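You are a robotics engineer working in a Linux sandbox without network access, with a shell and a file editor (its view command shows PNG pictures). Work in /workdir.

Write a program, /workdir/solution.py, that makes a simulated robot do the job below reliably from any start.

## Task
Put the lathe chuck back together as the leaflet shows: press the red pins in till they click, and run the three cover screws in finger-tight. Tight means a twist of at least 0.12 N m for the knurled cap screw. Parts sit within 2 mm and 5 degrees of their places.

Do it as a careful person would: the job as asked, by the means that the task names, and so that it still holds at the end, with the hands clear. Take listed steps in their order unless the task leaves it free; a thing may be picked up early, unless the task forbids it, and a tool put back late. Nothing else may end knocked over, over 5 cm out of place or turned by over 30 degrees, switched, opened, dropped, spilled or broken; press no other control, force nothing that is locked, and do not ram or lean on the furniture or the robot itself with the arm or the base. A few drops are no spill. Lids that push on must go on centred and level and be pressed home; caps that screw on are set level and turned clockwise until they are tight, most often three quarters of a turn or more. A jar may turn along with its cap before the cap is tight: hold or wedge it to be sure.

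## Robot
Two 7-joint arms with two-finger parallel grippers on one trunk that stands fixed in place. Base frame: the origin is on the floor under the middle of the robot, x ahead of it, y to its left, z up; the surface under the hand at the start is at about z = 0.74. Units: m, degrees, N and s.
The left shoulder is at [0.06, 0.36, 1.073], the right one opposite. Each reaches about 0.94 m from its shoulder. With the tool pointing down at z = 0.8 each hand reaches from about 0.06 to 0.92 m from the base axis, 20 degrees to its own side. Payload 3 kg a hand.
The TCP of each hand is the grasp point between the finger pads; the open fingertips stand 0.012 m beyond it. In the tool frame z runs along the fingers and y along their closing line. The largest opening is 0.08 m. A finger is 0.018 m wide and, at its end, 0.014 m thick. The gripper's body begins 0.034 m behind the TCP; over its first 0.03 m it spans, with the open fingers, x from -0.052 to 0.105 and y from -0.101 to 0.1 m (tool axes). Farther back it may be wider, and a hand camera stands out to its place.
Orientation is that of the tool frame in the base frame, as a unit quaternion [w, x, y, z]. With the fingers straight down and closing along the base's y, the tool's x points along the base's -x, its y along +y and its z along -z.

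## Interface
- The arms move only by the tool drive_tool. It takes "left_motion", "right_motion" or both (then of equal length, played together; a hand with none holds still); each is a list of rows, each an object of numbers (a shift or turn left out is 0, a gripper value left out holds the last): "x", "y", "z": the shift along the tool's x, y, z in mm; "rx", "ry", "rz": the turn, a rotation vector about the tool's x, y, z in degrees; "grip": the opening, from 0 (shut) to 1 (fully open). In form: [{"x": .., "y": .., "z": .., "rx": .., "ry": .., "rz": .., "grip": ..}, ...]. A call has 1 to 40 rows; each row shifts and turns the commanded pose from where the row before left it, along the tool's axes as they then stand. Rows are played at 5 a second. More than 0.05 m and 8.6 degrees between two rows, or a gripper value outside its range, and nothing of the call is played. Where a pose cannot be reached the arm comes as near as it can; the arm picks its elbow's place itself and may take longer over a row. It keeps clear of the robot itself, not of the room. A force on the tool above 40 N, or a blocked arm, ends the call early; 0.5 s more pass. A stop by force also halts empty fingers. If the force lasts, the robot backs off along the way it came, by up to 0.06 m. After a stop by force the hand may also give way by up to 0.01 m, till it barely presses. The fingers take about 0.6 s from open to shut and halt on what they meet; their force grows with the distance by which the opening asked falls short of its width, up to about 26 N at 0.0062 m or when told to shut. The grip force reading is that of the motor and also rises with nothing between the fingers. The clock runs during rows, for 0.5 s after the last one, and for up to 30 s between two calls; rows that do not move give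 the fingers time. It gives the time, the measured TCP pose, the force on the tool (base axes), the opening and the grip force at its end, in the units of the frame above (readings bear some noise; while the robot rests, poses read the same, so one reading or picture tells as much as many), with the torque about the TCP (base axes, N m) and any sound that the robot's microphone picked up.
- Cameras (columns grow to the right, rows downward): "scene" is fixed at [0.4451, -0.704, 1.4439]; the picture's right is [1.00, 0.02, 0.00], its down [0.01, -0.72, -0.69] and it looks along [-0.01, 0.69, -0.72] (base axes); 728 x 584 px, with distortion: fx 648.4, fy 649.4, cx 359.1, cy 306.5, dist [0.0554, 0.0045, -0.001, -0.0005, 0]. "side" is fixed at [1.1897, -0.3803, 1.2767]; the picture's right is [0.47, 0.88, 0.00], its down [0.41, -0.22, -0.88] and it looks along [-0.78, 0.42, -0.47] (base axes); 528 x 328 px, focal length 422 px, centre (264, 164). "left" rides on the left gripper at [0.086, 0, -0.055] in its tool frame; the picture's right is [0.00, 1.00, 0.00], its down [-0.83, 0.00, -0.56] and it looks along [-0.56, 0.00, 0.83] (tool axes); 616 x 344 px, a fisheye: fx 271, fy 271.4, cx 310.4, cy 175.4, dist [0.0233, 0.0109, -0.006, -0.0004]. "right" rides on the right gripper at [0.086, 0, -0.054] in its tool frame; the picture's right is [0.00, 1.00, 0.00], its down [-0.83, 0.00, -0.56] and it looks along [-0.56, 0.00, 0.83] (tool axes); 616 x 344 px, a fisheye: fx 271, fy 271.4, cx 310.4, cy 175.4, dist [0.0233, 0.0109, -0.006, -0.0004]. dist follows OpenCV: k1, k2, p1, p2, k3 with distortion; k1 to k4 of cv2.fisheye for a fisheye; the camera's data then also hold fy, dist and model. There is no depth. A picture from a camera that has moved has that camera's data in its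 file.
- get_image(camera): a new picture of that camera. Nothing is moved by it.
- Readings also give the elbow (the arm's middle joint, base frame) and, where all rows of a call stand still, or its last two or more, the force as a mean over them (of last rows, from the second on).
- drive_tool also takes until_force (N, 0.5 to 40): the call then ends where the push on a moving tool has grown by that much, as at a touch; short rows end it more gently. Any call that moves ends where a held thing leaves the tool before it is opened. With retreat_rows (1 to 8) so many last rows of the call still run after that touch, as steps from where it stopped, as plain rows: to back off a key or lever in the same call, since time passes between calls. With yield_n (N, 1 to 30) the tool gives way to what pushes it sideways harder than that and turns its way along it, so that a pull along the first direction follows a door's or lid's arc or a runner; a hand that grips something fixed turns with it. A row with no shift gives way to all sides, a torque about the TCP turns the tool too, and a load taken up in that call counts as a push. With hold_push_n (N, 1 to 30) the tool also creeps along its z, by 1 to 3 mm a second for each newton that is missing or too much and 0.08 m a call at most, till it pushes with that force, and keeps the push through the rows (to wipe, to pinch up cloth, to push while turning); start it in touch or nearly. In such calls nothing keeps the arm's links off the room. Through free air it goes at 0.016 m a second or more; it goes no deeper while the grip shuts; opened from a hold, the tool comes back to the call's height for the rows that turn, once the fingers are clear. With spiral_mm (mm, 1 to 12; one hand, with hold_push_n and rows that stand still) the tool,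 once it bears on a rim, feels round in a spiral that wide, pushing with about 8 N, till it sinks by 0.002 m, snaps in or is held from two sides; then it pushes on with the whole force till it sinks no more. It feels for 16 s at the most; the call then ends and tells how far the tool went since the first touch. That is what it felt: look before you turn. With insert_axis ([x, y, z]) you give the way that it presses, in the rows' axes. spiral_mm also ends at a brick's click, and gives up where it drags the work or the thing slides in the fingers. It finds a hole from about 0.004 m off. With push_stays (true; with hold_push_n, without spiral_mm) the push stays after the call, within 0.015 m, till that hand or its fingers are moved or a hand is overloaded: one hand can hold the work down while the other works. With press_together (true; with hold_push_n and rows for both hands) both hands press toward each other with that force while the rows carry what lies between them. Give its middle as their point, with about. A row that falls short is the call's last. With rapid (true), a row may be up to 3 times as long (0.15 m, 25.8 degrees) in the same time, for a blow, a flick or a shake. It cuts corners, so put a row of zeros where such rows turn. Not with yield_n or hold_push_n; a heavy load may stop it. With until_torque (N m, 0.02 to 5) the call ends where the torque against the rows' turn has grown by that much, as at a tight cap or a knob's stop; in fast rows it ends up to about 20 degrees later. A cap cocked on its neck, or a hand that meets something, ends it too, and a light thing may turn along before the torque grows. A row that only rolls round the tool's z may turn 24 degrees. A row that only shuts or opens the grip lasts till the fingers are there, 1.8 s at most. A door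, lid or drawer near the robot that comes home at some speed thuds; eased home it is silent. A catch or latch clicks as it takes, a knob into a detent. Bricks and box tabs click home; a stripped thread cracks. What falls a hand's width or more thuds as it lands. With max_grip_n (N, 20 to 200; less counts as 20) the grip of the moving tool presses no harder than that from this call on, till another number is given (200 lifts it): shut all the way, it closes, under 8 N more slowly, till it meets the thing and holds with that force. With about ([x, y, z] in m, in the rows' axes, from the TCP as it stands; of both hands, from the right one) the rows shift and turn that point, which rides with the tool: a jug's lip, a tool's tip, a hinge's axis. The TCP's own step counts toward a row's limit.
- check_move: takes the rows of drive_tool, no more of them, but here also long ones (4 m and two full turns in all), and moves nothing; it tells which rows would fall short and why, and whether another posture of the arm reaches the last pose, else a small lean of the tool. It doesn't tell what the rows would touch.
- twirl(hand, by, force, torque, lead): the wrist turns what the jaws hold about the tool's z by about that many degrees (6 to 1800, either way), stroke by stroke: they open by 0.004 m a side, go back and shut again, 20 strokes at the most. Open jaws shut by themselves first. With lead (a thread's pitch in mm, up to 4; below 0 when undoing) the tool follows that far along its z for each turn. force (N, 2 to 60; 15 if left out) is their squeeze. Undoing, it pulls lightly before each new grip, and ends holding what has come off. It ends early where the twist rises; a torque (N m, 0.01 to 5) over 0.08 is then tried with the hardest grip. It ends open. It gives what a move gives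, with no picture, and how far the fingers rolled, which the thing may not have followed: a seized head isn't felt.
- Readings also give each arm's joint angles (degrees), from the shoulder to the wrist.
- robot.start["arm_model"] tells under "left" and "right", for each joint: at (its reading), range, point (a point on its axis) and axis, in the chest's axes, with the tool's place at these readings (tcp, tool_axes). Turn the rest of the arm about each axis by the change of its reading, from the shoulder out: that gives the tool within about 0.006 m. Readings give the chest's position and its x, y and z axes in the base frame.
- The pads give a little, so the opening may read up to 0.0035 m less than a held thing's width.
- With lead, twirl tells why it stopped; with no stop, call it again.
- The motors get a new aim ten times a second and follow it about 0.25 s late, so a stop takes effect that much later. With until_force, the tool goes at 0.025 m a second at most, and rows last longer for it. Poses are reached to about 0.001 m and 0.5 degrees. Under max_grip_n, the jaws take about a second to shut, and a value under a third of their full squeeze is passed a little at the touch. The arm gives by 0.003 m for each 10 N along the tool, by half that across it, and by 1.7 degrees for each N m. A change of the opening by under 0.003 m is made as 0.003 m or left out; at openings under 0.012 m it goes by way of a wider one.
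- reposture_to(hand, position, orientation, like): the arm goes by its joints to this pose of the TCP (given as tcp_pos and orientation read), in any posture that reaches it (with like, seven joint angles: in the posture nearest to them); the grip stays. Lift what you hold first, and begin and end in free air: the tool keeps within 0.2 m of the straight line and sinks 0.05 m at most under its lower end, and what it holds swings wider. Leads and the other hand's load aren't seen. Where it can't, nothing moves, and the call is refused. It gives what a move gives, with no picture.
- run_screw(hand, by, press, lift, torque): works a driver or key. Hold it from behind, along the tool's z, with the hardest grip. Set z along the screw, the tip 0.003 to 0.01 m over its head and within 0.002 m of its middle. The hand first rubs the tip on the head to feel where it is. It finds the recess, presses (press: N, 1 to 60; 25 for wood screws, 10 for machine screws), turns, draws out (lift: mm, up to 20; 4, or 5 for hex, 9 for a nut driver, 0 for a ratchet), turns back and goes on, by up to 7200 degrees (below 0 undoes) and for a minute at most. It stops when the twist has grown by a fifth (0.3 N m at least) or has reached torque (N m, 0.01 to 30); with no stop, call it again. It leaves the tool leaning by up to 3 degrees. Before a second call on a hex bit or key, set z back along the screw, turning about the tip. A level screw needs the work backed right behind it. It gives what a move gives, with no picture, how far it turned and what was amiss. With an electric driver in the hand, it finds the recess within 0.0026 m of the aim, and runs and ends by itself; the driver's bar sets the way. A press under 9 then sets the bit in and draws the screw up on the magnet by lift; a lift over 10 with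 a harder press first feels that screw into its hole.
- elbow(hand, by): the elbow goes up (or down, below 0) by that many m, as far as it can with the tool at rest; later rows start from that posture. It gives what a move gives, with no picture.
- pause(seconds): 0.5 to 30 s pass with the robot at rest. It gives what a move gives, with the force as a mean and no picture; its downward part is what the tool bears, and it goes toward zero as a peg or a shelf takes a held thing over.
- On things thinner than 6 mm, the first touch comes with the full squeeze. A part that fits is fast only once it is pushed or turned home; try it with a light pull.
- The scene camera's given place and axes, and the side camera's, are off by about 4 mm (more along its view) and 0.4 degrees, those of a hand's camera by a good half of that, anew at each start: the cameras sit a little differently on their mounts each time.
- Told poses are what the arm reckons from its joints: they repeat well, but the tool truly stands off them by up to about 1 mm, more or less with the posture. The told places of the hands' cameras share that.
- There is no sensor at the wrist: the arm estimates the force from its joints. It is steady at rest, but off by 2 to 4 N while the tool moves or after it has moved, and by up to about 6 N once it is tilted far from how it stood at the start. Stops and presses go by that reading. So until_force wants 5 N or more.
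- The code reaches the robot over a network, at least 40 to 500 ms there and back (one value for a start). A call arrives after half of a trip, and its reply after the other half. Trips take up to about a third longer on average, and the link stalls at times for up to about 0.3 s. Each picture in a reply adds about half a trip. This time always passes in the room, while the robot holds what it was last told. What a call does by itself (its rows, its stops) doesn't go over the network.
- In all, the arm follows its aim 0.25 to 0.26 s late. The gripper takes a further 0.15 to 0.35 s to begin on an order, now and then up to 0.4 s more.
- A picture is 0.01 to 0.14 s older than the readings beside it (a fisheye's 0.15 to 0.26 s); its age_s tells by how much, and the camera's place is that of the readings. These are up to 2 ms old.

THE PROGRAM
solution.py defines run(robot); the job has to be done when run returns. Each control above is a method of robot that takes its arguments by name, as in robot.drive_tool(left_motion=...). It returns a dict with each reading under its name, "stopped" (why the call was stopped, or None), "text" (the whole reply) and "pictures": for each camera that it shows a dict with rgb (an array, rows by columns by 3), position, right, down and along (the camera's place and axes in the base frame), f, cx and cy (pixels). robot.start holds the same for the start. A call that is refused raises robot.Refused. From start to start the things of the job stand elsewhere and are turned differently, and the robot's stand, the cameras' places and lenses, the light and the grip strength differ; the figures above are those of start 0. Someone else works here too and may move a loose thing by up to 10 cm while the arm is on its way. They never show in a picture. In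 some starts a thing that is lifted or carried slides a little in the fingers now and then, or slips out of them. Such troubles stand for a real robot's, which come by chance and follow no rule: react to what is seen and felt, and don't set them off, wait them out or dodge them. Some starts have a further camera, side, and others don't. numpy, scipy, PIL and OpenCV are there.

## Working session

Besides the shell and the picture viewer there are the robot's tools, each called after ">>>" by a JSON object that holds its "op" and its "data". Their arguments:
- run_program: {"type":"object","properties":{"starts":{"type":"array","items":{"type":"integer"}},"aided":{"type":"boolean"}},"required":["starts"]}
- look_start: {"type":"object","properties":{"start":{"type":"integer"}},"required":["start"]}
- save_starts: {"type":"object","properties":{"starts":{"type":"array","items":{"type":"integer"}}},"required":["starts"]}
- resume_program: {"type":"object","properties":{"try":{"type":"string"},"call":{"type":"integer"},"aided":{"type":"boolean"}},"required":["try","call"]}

Start 0 reads:
time: 0.0
left_tcp_pos: [0.5957, 0.1833, 1.0944]
left_orientation: [0.0, -0.001, 1.0, 0.0]
left_force: [0.0, 0.0, 0.0]
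left_ft_torque: [0.0, 0.0, 0.0]
left_width: 0.08
left_grip_force: 0.0
left_joint angles: [12.7, 1.9, 5.6, 112.7, -0.2, 65.4, 18.5]
left_elbow: [0.1481, 0.332, 1.3862]
right_tcp_pos: [0.4527, -0.2528, 1.0715]
right_orientation: [0.0, -0.001, 1.0, 0.0]
right_force: [0.0, 0.0, 0.0]
right_ft_torque: [0.0, 0.0, 0.0]
right_width: 0.08
right_grip_force: 0.1
right_joint angles: [9.5, -24.7, 5.4, 143.9, 2.6, 60.7, 13.1]
right_elbow: [0.0019, -0.3622, 1.3939]
chest position: [-0.0002, -0.0002, 1.073]
chest axes: [[1.0, 0.0004, 0.0], [-0.0004, 1.0, 0.0], [0.0, 0.0, 1.0]]
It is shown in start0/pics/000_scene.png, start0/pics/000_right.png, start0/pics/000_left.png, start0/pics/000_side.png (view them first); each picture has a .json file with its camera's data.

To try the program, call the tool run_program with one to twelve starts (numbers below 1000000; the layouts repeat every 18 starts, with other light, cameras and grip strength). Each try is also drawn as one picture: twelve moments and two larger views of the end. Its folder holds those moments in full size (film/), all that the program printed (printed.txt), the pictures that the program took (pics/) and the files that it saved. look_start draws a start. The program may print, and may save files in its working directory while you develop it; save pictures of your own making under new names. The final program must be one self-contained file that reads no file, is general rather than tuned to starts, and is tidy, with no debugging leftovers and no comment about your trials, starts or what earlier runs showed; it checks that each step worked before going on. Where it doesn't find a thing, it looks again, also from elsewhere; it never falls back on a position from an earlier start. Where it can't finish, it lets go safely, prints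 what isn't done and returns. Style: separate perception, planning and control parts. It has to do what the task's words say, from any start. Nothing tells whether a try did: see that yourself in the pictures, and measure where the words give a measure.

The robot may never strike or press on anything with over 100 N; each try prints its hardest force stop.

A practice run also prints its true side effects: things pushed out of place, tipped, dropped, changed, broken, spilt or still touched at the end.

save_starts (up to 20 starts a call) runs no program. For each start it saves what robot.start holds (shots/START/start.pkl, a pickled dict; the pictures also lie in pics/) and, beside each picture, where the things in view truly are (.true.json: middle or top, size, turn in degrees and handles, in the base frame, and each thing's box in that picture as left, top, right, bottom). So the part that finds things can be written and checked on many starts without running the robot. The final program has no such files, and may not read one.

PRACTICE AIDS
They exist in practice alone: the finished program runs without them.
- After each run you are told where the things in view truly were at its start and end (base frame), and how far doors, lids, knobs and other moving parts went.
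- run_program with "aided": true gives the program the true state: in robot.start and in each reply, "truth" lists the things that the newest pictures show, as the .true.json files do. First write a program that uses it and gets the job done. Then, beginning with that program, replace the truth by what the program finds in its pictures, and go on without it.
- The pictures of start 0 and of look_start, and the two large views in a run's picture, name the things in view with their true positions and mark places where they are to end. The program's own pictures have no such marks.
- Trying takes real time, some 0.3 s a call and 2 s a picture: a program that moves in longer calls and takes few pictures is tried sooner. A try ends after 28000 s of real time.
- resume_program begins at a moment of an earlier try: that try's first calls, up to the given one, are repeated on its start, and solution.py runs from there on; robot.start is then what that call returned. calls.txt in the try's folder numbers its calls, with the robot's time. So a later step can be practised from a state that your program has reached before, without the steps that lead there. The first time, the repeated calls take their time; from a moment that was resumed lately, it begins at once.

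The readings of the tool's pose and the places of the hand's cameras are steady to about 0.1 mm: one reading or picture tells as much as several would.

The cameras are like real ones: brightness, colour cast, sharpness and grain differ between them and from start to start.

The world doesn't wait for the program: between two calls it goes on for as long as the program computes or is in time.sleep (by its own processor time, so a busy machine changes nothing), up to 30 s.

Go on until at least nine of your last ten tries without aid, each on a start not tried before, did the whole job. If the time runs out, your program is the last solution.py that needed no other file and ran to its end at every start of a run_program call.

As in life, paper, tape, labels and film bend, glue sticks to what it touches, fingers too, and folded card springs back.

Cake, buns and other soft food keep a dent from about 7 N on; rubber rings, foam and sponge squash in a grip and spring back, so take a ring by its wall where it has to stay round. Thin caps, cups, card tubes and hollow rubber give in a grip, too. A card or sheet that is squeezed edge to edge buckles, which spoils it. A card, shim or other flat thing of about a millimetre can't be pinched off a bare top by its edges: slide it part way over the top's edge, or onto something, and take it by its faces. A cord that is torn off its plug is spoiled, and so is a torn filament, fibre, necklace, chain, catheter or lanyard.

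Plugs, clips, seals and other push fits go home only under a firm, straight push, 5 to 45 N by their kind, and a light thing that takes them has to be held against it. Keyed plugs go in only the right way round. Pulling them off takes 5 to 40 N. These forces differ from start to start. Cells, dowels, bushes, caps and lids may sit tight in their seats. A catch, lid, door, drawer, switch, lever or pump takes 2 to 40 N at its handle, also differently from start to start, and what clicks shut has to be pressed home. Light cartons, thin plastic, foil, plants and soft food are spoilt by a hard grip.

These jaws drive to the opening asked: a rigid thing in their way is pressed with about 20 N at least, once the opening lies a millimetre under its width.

```bash
cd /workdir; ls -laR . | head -50; for f in start0/pics/*.json; do echo $f; cat $f; echo; done; nproc; free -g
```

```text
.:
total 16
drwxr-xr-x  4 agent agent 4096 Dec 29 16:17 .
drwxr-xr-x 22 root  root  4096 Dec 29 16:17 ..
drwxr-xr-x  2 agent agent 4096 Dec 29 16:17 pics
drwxr-xr-x  3 agent agent 4096 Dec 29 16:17 start0

./pics:
total 8
drwxr-xr-x 2 agent agent 4096 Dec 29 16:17 .
drwxr-xr-x 4 agent agent 4096 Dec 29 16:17 ..

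./start0:
total 12
drwxr-xr-x 3 agent agent 4096 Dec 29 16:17 .
drwxr-xr-x 4 agent agent 4096 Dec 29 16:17 ..
drwxr-xr-x 2 agent agent 4096 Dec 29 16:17 pics

./start0/pics:
total 1472
drwxr-xr-x 2 agent agent   4096 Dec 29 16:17 .
drwxr-xr-x 3 agent agent   4096 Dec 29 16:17 ..
-rw-r--r-- 1 agent agent    268 Jan  1  1970 000_left.json
-rw-r--r-- 1 agent agent 323846 Jan  1  1970 000_left.png
-rw-r--r-- 1 agent agent    274 Jan  1  1970 000_right.json
-rw-r--r-- 1 agent agent 326605 Jan  1  1970 000_right.png
-rw-r--r-- 1 agent agent    275 Jan  1  1970 000_scene.json
-rw-r--r-- 1 agent agent 520627 Jan  1  1970 000_scene.png
-rw-r--r-- 1 agent agent    198 Jan  1  1970 000_side.json
-rw-r--r-- 1 agent agent 299452 Jan  1  1970 000_side.png
start0/pics/000_left.json
{"position": [0.5096, 0.1829, 1.1483], "right": [0.0, 1.0, 0.0003], "down": [0.8269, -0.0002, 0.5624], "along": [0.5623, 0.0002, -0.8269], "f": 271.0, "cx": 310.4, "cy": 175.4, "fy": 271.4, "dist": [0.0233, 0.0109, -0.006, -0.0004], "model": "fisheye", "age_s": 0.151}
start0/pics/000_right.json
{"position": [0.3675, -0.2538, 1.1252], "right": [0.0004, 1.0, -0.0003], "down": [0.8262, -0.0002, 0.5633], "along": [0.5633, -0.0004, -0.8263], "f": 271.0, "cx": 310.4, "cy": 175.4, "fy": 271.4, "dist": [0.0233, 0.0109, -0.006, -0.0004], "model": "fisheye", "age_s": 0.169}
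start0/pics/000_scene.json
{"position": [0.4451, -0.704, 1.4439], "right": [0.9998, 0.0201, 0.0], "down": [0.0145, -0.7222, -0.6916], "along": [-0.0139, 0.6914, -0.7223], "f": 648.4, "cx": 359.1, "cy": 306.5, "fy": 649.4, "dist": [0.0554, 0.0045, -0.001, -0.0005, 0], "model": "radial", "age_s": 0.114}
start0/pics/000_side.json
{"position": [1.1897, -0.3803, 1.2767], "right": [0.4698, 0.8828, 0.0], "down": [0.4117, -0.2191, -0.8846], "along": [-0.7809, 0.4156, -0.4663], "f": 422.4, "cx": 264.0, "cy": 164.0, "age_s": 0.091}
2
               total        used        free      shared  buff/cache   available
Mem:               3           0           3           0           0           3
Swap:              0           0           0
```

View /workdir/start0/pics/000_scene.png

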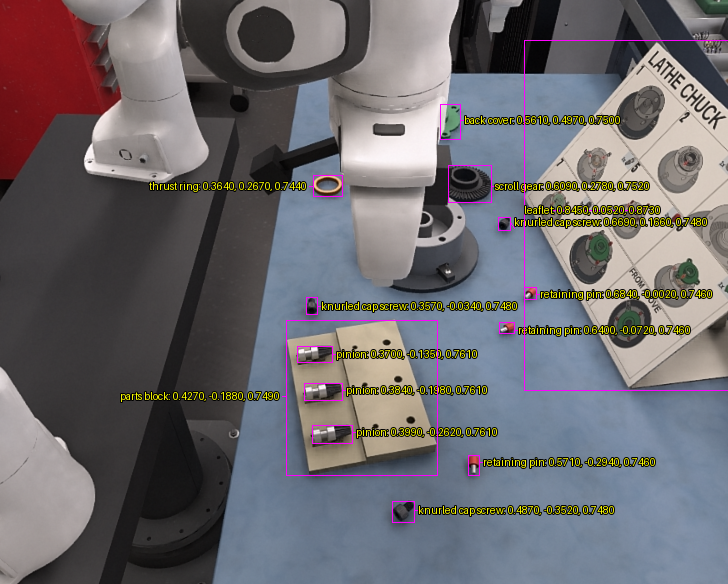

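View /workdir/start0/pics/000_right.png

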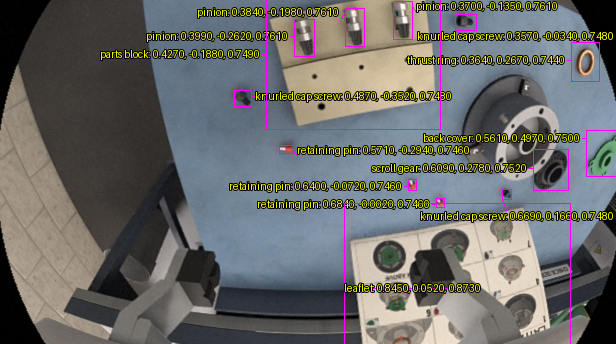

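View /workdir/start0/pics/000_left.png

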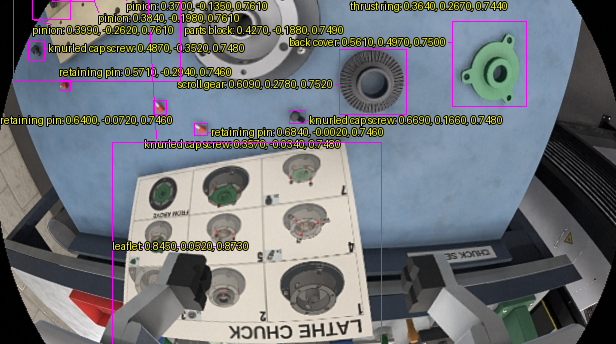

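View /workdir/start0/pics/000_side.png

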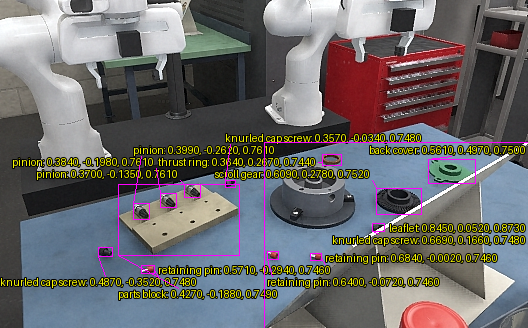

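>>> {"op": "save_starts", "data": {"starts": [0,1,2,3,4,5,6,7,8,9,10,11,12,13,14,15,16,17]}}

```text
shots/0: start.pkl, pics/000_scene.true.json, pics/000_right.true.json, pics/000_left.true.json, pics/000_side.true.json
shots/1: start.pkl, pics/000_scene.true.json, pics/000_right.true.json, pics/000_left.true.json, pics/000_side.true.json
shots/2: start.pkl, pics/000_scene.true.json, pics/000_right.true.json, pics/000_left.true.json, pics/000_side.true.json
shots/3: start.pkl, pics/000_scene.true.json, pics/000_right.true.json, pics/000_left.true.json, pics/000_side.true.json
shots/4: start.pkl, pics/000_scene.true.json, pics/000_right.true.json, pics/000_left.true.json, pics/000_side.true.json
shots/5: start.pkl, pics/000_scene.true.json, pics/000_right.true.json, pics/000_left.true.json, pics/000_side.true.json
shots/6: start.pkl, pics/000_scene.true.json, pics/000_right.true.json, pics/000_left.true.json, pics/000_side.true.json
shots/7: start.pkl, pics/000_scene.true.json, pics/000_right.true.json, pics/000_left.true.json, pics/000_side.true.json
shots/8: start.pkl, pics/000_scene.true.json, pics/000_right.true.json, pics/000_left.true.json, pics/000_side.true.json
shots/9: start.pkl, pics/000_scene.true.json, pics/000_right.true.json, pics/000_left.true.json, pics/000_side.true.json
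shots/10: start.pkl, pics/000_scene.true.json, pics/000_right.true.json, pics/000_left.true.json, pics/000_side.true.json
shots/11: start.pkl, pics/000_scene.true.json, pics/000_right.true.json, pics/000_left.true.json, pics/000_side.true.json
shots/12: start.pkl, pics/000_scene.true.json, pics/000_right.true.json, pics/000_left.true.json, pics/000_side.true.json
shots/13: start.pkl, pics/000_scene.true.json, pics/000_right.true.json, pics/000_left.true.json, pics/000_side.true.json
shots/14: start.pkl, pics/000_scene.true.json, pics/000_right.true.json, pics/000_left.true.json, pics/000_side.true.json
shots/15: start.pkl, pics/000_scene.true.json, pics/000_right.true.json, pics/000_left.true.json, pics/000_side.true.json
shots/16: start.pkl, pics/000_scene.true.json, pics/000_right.true.json, pics/000_left.true.json, pics/000_side.true.json
shots/17: start.pkl, pics/000_scene.true.json, pics/000_right.true.json, pics/000_left.true.json, pics/000_side.true.json
```

```bash
cd /workdir; ls -la shots/0 shots/0/pics; cat shots/0/pics/000_scene.true.json; echo; cat shots/0/pics/000_side.true.json; python3 -c "
import pickle
d=pickle.load(open('shots/0/start.pkl','rb'))
for k,v in d.items():
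    if k=='pictures':
        for c,p in v.items(): print(c,{a:(b if a!='rgb' else b.shape) for a,b in p.items()})
    else: print(k,':',v)
"; python3 --version; python3 -c "import cv2,scipy,numpy,PIL;print(cv2.__version__,scipy.__version__,numpy.__version__,PIL.__version__)"; pip list 2>/dev/null
```

```text
shots/0:
total 3012
drwxr-xr-x  3 agent agent    4096 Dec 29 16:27 .
drwxr-xr-x 20 agent agent    4096 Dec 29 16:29 ..
drwxr-xr-x  2 agent agent    4096 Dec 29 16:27 pics
-rw-r--r--  1 agent agent 3071760 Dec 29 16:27 start.pkl

shots/0/pics:
total 1420
drwxr-xr-x 2 agent agent   4096 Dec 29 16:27 .
drwxr-xr-x 3 agent agent   4096 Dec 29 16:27 ..
-rw-r--r-- 1 agent agent    268 Jan  1  1970 000_left.json
-rw-r--r-- 1 agent agent 302695 Jan  1  1970 000_left.png
-rw-r--r-- 1 agent agent   2429 Jan  1  1970 000_left.true.json
-rw-r--r-- 1 agent agent    274 Jan  1  1970 000_right.json
-rw-r--r-- 1 agent agent 306996 Jan  1  1970 000_right.png
-rw-r--r-- 1 agent agent   2435 Jan  1  1970 000_right.true.json
-rw-r--r-- 1 agent agent    275 Jan  1  1970 000_scene.json
-rw-r--r-- 1 agent agent 512026 Jan  1  1970 000_scene.png
-rw-r--r-- 1 agent agent   2447 Jan  1  1970 000_scene.true.json
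-rw-r--r-- 1 agent agent    198 Jan  1  1970 000_side.json
-rw-r--r-- 1 agent agent 285653 Jan  1  1970 000_side.png
-rw-r--r-- 1 agent agent   2447 Jan  1  1970 000_side.true.json
{"time_s": 0.0, "things": [{"name": "scroll gear", "centre": [0.609, 0.278, 0.752], "size": [0.099, 0.099, 0.024], "yaw": 50.0, "tilt": 0, "foot_top_z": [0.74, 0.764], "box": [448, 165, 491, 202]}, {"name": "thrust ring", "centre": [0.364, 0.267, 0.744], "size": [0.052, 0.052, 0.008], "yaw": 50.0, "tilt": 0, "foot_top_z": [0.74, 0.748], "box": [313, 175, 342, 196]}, {"name": "back cover", "centre": [0.561, 0.497, 0.75], "size": [0.126, 0.121, 0.02], "yaw": -104.0, "tilt": 0, "foot_top_z": [0.74, 0.76], "box": [440, 104, 460, 139]}, {"name": "pinion", "centre": [0.37, -0.135, 0.761], "size": [0.018, 0.018, 0.046], "yaw": -77.0, "tilt": 90, "foot_top_z": [0.752, 0.77], "box": [297, 346, 332, 362]}, {"name": "pinion", "centre": [0.384, -0.198, 0.761], "size": [0.018, 0.018, 0.046], "yaw": -77.0, "tilt": 90, "foot_top_z": [0.752, 0.77], "box": [304, 383, 342, 400]}, {"name": "pinion", "centre": [0.399, -0.262, 0.761], "size": [0.018, 0.018, 0.046], "yaw": -77.0, "tilt": 90, "foot_top_z": [0.752, 0.77], "box": [312, 425, 352, 443]}, {"name": "retaining pin", "centre": [0.571, -0.294, 0.746], "size": [0.013, 0.013, 0.021], "yaw": -95.0, "tilt": 90, "foot_top_z": [0.74, 0.753], "box": [468, 455, 479, 475]}, {"name": "knurled cap screw", "centre": [0.669, 0.166, 0.748], "size": [0.016, 0.016, 0.023], "yaw": 59.0, "tilt": 90, "foot_top_z": [0.74, 0.756], "box": [498, 217, 510, 230]}, {"name": "retaining pin", "centre": [0.684, -0.002, 0.746], "size": [0.013, 0.013, 0.021], "yaw": -132.0, "tilt": 90, "foot_top_z": [0.74, 0.753], "box": [524, 287, 536, 299]}, {"name": "knurled cap screw", "centre": [0.357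, -0.034, 0.748], "size": [0.016, 0.016, 0.023], "yaw": 94.0, "tilt": 90, "foot_top_z": [0.74, 0.756], "box": [306, 297, 317, 314]}, {"name": "retaining pin", "centre": [0.64, -0.072, 0.746], "size": [0.013, 0.013, 0.021], "yaw": -151.0, "tilt": 90, "foot_top_z": [0.74, 0.753], "box": [499, 322, 514, 333]}, {"name": "knurled cap screw", "centre": [0.487, -0.352, 0.748], "size": [0.016, 0.016, 0.023], "yaw": 40.0, "tilt": 90, "foot_top_z": [0.74, 0.756], "box": [392, 501, 414, 522]}, {"name": "parts block", "centre": [0.427, -0.188, 0.749], "size": [0.21, 0.157, 0.018], "yaw": -77.0, "tilt": 0, "foot_top_z": [0.74, 0.758], "box": [286, 320, 437, 475]}, {"name": "leaflet", "centre": [0.845, 0.052, 0.873], "size": [0.42, 0.193, 0.265], "yaw": -80.0, "tilt": 0, "foot_top_z": [0.74, 1.005], "box": [524, 40, 749, 390]}]}
{"time_s": 0.0, "things": [{"name": "scroll gear", "centre": [0.609, 0.278, 0.752], "size": [0.099, 0.099, 0.024], "yaw": 50.0, "tilt": 0, "foot_top_z": [0.74, 0.764], "box": [376, 188, 421, 214]}, {"name": "thrust ring", "centre": [0.364, 0.267, 0.744], "size": [0.052, 0.052, 0.008], "yaw": 50.0, "tilt": 0, "foot_top_z": [0.74, 0.748], "box": [322, 154, 341, 165]}, {"name": "back cover", "centre": [0.561, 0.497, 0.75], "size": [0.126, 0.121, 0.02], "yaw": -104.0, "tilt": 0, "foot_top_z": [0.74, 0.76], "box": [428, 159, 475, 183]}, {"name": "pinion", "centre": [0.37, -0.135, 0.761], "size": [0.018, 0.018, 0.046], "yaw": -77.0, "tilt": 90, "foot_top_z": [0.752, 0.77], "box": [184, 184, 200, 197]}, {"name": "pinion", "centre": [0.384, -0.198, 0.761], "size": [0.018, 0.018, 0.046], "yaw": -77.0, "tilt": 90, "foot_top_z": [0.752, 0.77], "box": [160, 193, 176, 207]}, {"name": "pinion", "centre": [0.399, -0.262, 0.761], "size": [0.018, 0.018, 0.046], "yaw": -77.0, "tilt":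 90, "foot_top_z": [0.752, 0.77], "box": [133, 203, 149, 219]}, {"name": "retaining pin", "centre": [0.571, -0.294, 0.746], "size": [0.013, 0.013, 0.021], "yaw": -95.0, "tilt": 90, "foot_top_z": [0.74, 0.753], "box": [141, 265, 154, 273]}, {"name": "knurled cap screw", "centre": [0.669, 0.166, 0.748], "size": [0.016, 0.016, 0.023], "yaw": 59.0, "tilt": 90, "foot_top_z": [0.74, 0.756], "box": [372, 223, 384, 231]}, {"name": "retaining pin", "centre": [0.684, -0.002, 0.746], "size": [0.013, 0.013, 0.021], "yaw": -132.0, "tilt": 90, "foot_top_z": [0.74, 0.753], "box": [310, 253, 321, 260]}, {"name": "knurled cap screw", "centre": [0.357, -0.034, 0.748], "size": [0.016, 0.016, 0.023], "yaw": 94.0, "tilt": 90, "foot_top_z": [0.74, 0.756], "box": [225, 180, 235, 187]}, {"name": "retaining pin", "centre": [0.64, -0.072, 0.746], "size": [0.013, 0.013, 0.021], "yaw": -151.0, "tilt": 90, "foot_top_z": [0.74, 0.753], "box": [267, 251, 278, 259]}, {"name": "knurled cap screw", "centre": [0.487, -0.352, 0.748], "size": [0.016, 0.016, 0.023], "yaw": 40.0, "tilt": 90, "foot_top_z": [0.74, 0.756], "box": [98, 247, 112, 256]}, {"name": "parts block", "centre": [0.427, -0.188, 0.749], "size": [0.21, 0.157, 0.018], "yaw": -77.0, "tilt": 0, "foot_top_z": [0.74, 0.758], "box": [118, 184, 239, 255]}, {"name": "leaflet", "centre": [0.845, 0.052, 0.873], "size": [0.42, 0.193, 0.265], "yaw": -80.0, "tilt": 0, "foot_top_z": [0.74, 1.005], "box": [264, 142, 528, 328]}]}stopped : None
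text : time: 0.0
left_tcp_pos: [0.5957, 0.1833, 1.0944]
left_orientation: [0.0, -0.001, 1.0, 0.0]
left_force: [0.0, 0.0, 0.0]
left_ft_torque: [0.0, 0.0, 0.0]
left_width: 0.08
left_grip_force: 0.0
left_joint angles: [12.7, 1.9, 5.6, 112.7, -0.2, 65.4, 18.5]
left_elbow: [0.1481, 0.332, 1.3862]
right_tcp_pos: [0.4527, -0.2528, 1.0715]
right_orientation: [0.0, -0.001, 1.0, 0.0]
right_force: [0.0, 0.0, 0.0]
right_ft_torque: [0.0, 0.0, 0.0]
right_width: 0.08
right_grip_force: 0.1
right_joint angles: [9.5, -24.7, 5.4, 143.9, 2.6, 60.7, 13.1]
right_elbow: [0.0019, -0.3622, 1.3939]
chest position: [-0.0002, -0.0002, 1.073]
chest axes: [[1.0, 0.0004, 0.0], [-0.0004, 1.0, 0.0], [0.0, 0.0, 1.0]]
time : 0.0
left_tcp_pos : [0.5957, 0.1833, 1.0944]
left_orientation : [0.0, -0.001, 1.0, 0.0]
left_force : [0.0, 0.0, 0.0]
left_ft_torque : [0.0, 0.0, 0.0]
left_width : 0.08
left_grip_force : 0.0
left_joint angles : [12.7, 1.9, 5.6, 112.7, -0.2, 65.4, 18.5]
left_elbow : [0.1481, 0.332, 1.3862]
right_tcp_pos : [0.4527, -0.2528, 1.0715]
right_orientation : [0.0, -0.001, 1.0, 0.0]
right_force : [0.0, 0.0, 0.0]
right_ft_torque : [0.0, 0.0, 0.0]
right_width : 0.08
right_grip_force : 0.1
right_joint angles : [9.5, -24.7, 5.4, 143.9, 2.6, 60.7, 13.1]
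right_elbow : [0.0019, -0.3622, 1.3939]
chest position : [-0.0002, -0.0002, 1.073]
chest axes : [[1.0, 0.0004, 0.0], [-0.0004, 1.0, 0.0], [0.0, 0.0, 1.0]]
scene {'position': array([ 0.4451, -0.704 ,  1.4439]), 'right': array([0.9998, 0.0201, 0.    ]), 'down': array([ 0.0145, -0.7222, -0.6916]), 'along': array([-0.0139,  0.6914, -0.7223]), 'f': 648.4, 'cx': 359.1, 'cy': 306.5, 'fy': 649.4, 'dist': array([ 0.0554,  0.0045, -0.001 , -0.0005,  0.    ]), 'model': 'radial', 'age_s': 0.114, 'rgb': (584, 728, 3)}
right {'position': array([ 0.3675, -0.2538,  1.1252]), 'right': array([ 4.e-04,  1.e+00, -3.e-04]), 'down': array([ 8.262e-01, -2.000e-04,  5.633e-01]), 'along': array([ 5.633e-01, -4.000e-04, -8.263e-01]), 'f': 271.0, 'cx': 310.4, 'cy': 175.4, 'fy': 271.4, 'dist': array([ 0.0233,  0.0109, -0.006 , -0.0004]), 'model': 'fisheye', 'age_s': 0.169, 'rgb': (344, 616, 3)}
left {'position': array([0.5096, 0.1829, 1.1483]), 'right': array([0.e+00, 1.e+00, 3.e-04]), 'down': array([ 8.269e-01, -2.000e-04,  5.624e-01]), 'along': array([ 5.623e-01,  2.000e-04, -8.269e-01]), 'f': 271.0, 'cx': 310.4, 'cy': 175.4, 'fy': 271.4, 'dist': array([ 0.0233,  0.0109, -0.006 , -0.0004]), 'model': 'fisheye', 'age_s': 0.151, 'rgb': (344, 616, 3)}
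side {'position': array([ 1.1897, -0.3803,  1.2767]), 'right': array([0.4698, 0.8828, 0.    ]), 'down': array([ 0.4117, -0.2191, -0.8846]), 'along': array([-0.7809,  0.4156, -0.4663]), 'f': 422.4, 'cx': 264.0, 'cy': 164.0, 'age_s': 0.091, 'rgb': (328, 528, 3)}
arm_model : {'left': {'at': [12.7, 1.85, 5.64, 112.74, -0.21, 65.42, 18.5], 'range': [[-164.0, 164.0], [-99.0, 99.0], [-164.0, 164.0], [6.0, 174.0], [-164.0, 164.0], [-33.0, 179.0], [-209.0, 119.0]], 'point': [[0.06, 0.36, 0.0], [0.06, 0.36, 0.0], [0.07, 0.3578, 0.3158], [0.1482, 0.3318, 0.3132], [0.5122, 0.2109, 0.2284], [0.5122, 0.2109, 0.2284], [0.5957, 0.1831, 0.1214]], 'axis': [[0.0, 0.0, -1.0], [0.2199, 0.9755, 0.0], [-0.0315, 0.0071, -0.9995], [0.3146, 0.9492, -0.0032], [-0.8628, 0.2873, 0.416], [0.316, 0.9488, 0.0002], [0.0001, -0.0002, 1.0]], 'slides': [False, False, False, False, False, False, False], 'tcp': [0.5957, 0.1831, 0.0214], 'tool_axes': [[-1.0, -0.0013, 0.0001], [-0.0013, 1.0, 0.0002], [-0.0001, 0.0002, -1.0]]}, 'right': {'at': [9.46, -24.67, 5.43, 143.9, 2.55, 60.66, 13.09], 'range': [[-164.0, 164.0], [-99.0, 99.0], [-164.0, 164.0], [6.0, 174.0], [-164.0, 164.0], [-33.0, 179.0], [-209.0, 119.0]], 'point': [[0.06, -0.36, 0.0], [0.06, -0.36, 0.0], [-0.0701, -0.3817, 0.2871], [0.0022, -0.3617, 0.3214], [0.3668, -0.2729, 0.2054], [0.3668, -0.2729, 0.2054], [0.4526, -0.2529, 0.0985]], 'axis': [[0.0, 0.0, 1.0], [-0.1643, 0.9864, 0.0], [-0.4118, -0.0686, 0.9087], [-0.2484, 0.9678, -0.0395], [0.8493, 0.198, -0.4894], [-0.2274, 0.9738, -0.0007], [0.0008, -0.0005, -1.0]], 'slides': [False, False, False, False, False, False, False], 'tcp': [0.4526, -0.253, -0.0015], 'tool_axes': [[-1.0, -0.001, -0.0008], [-0.001, 1.0, -0.0005], [0.0008, -0.0005, -1.0]]}}
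Python 3.13.15
4.12.0 1.16.1 2.3.5 12.3.0
```

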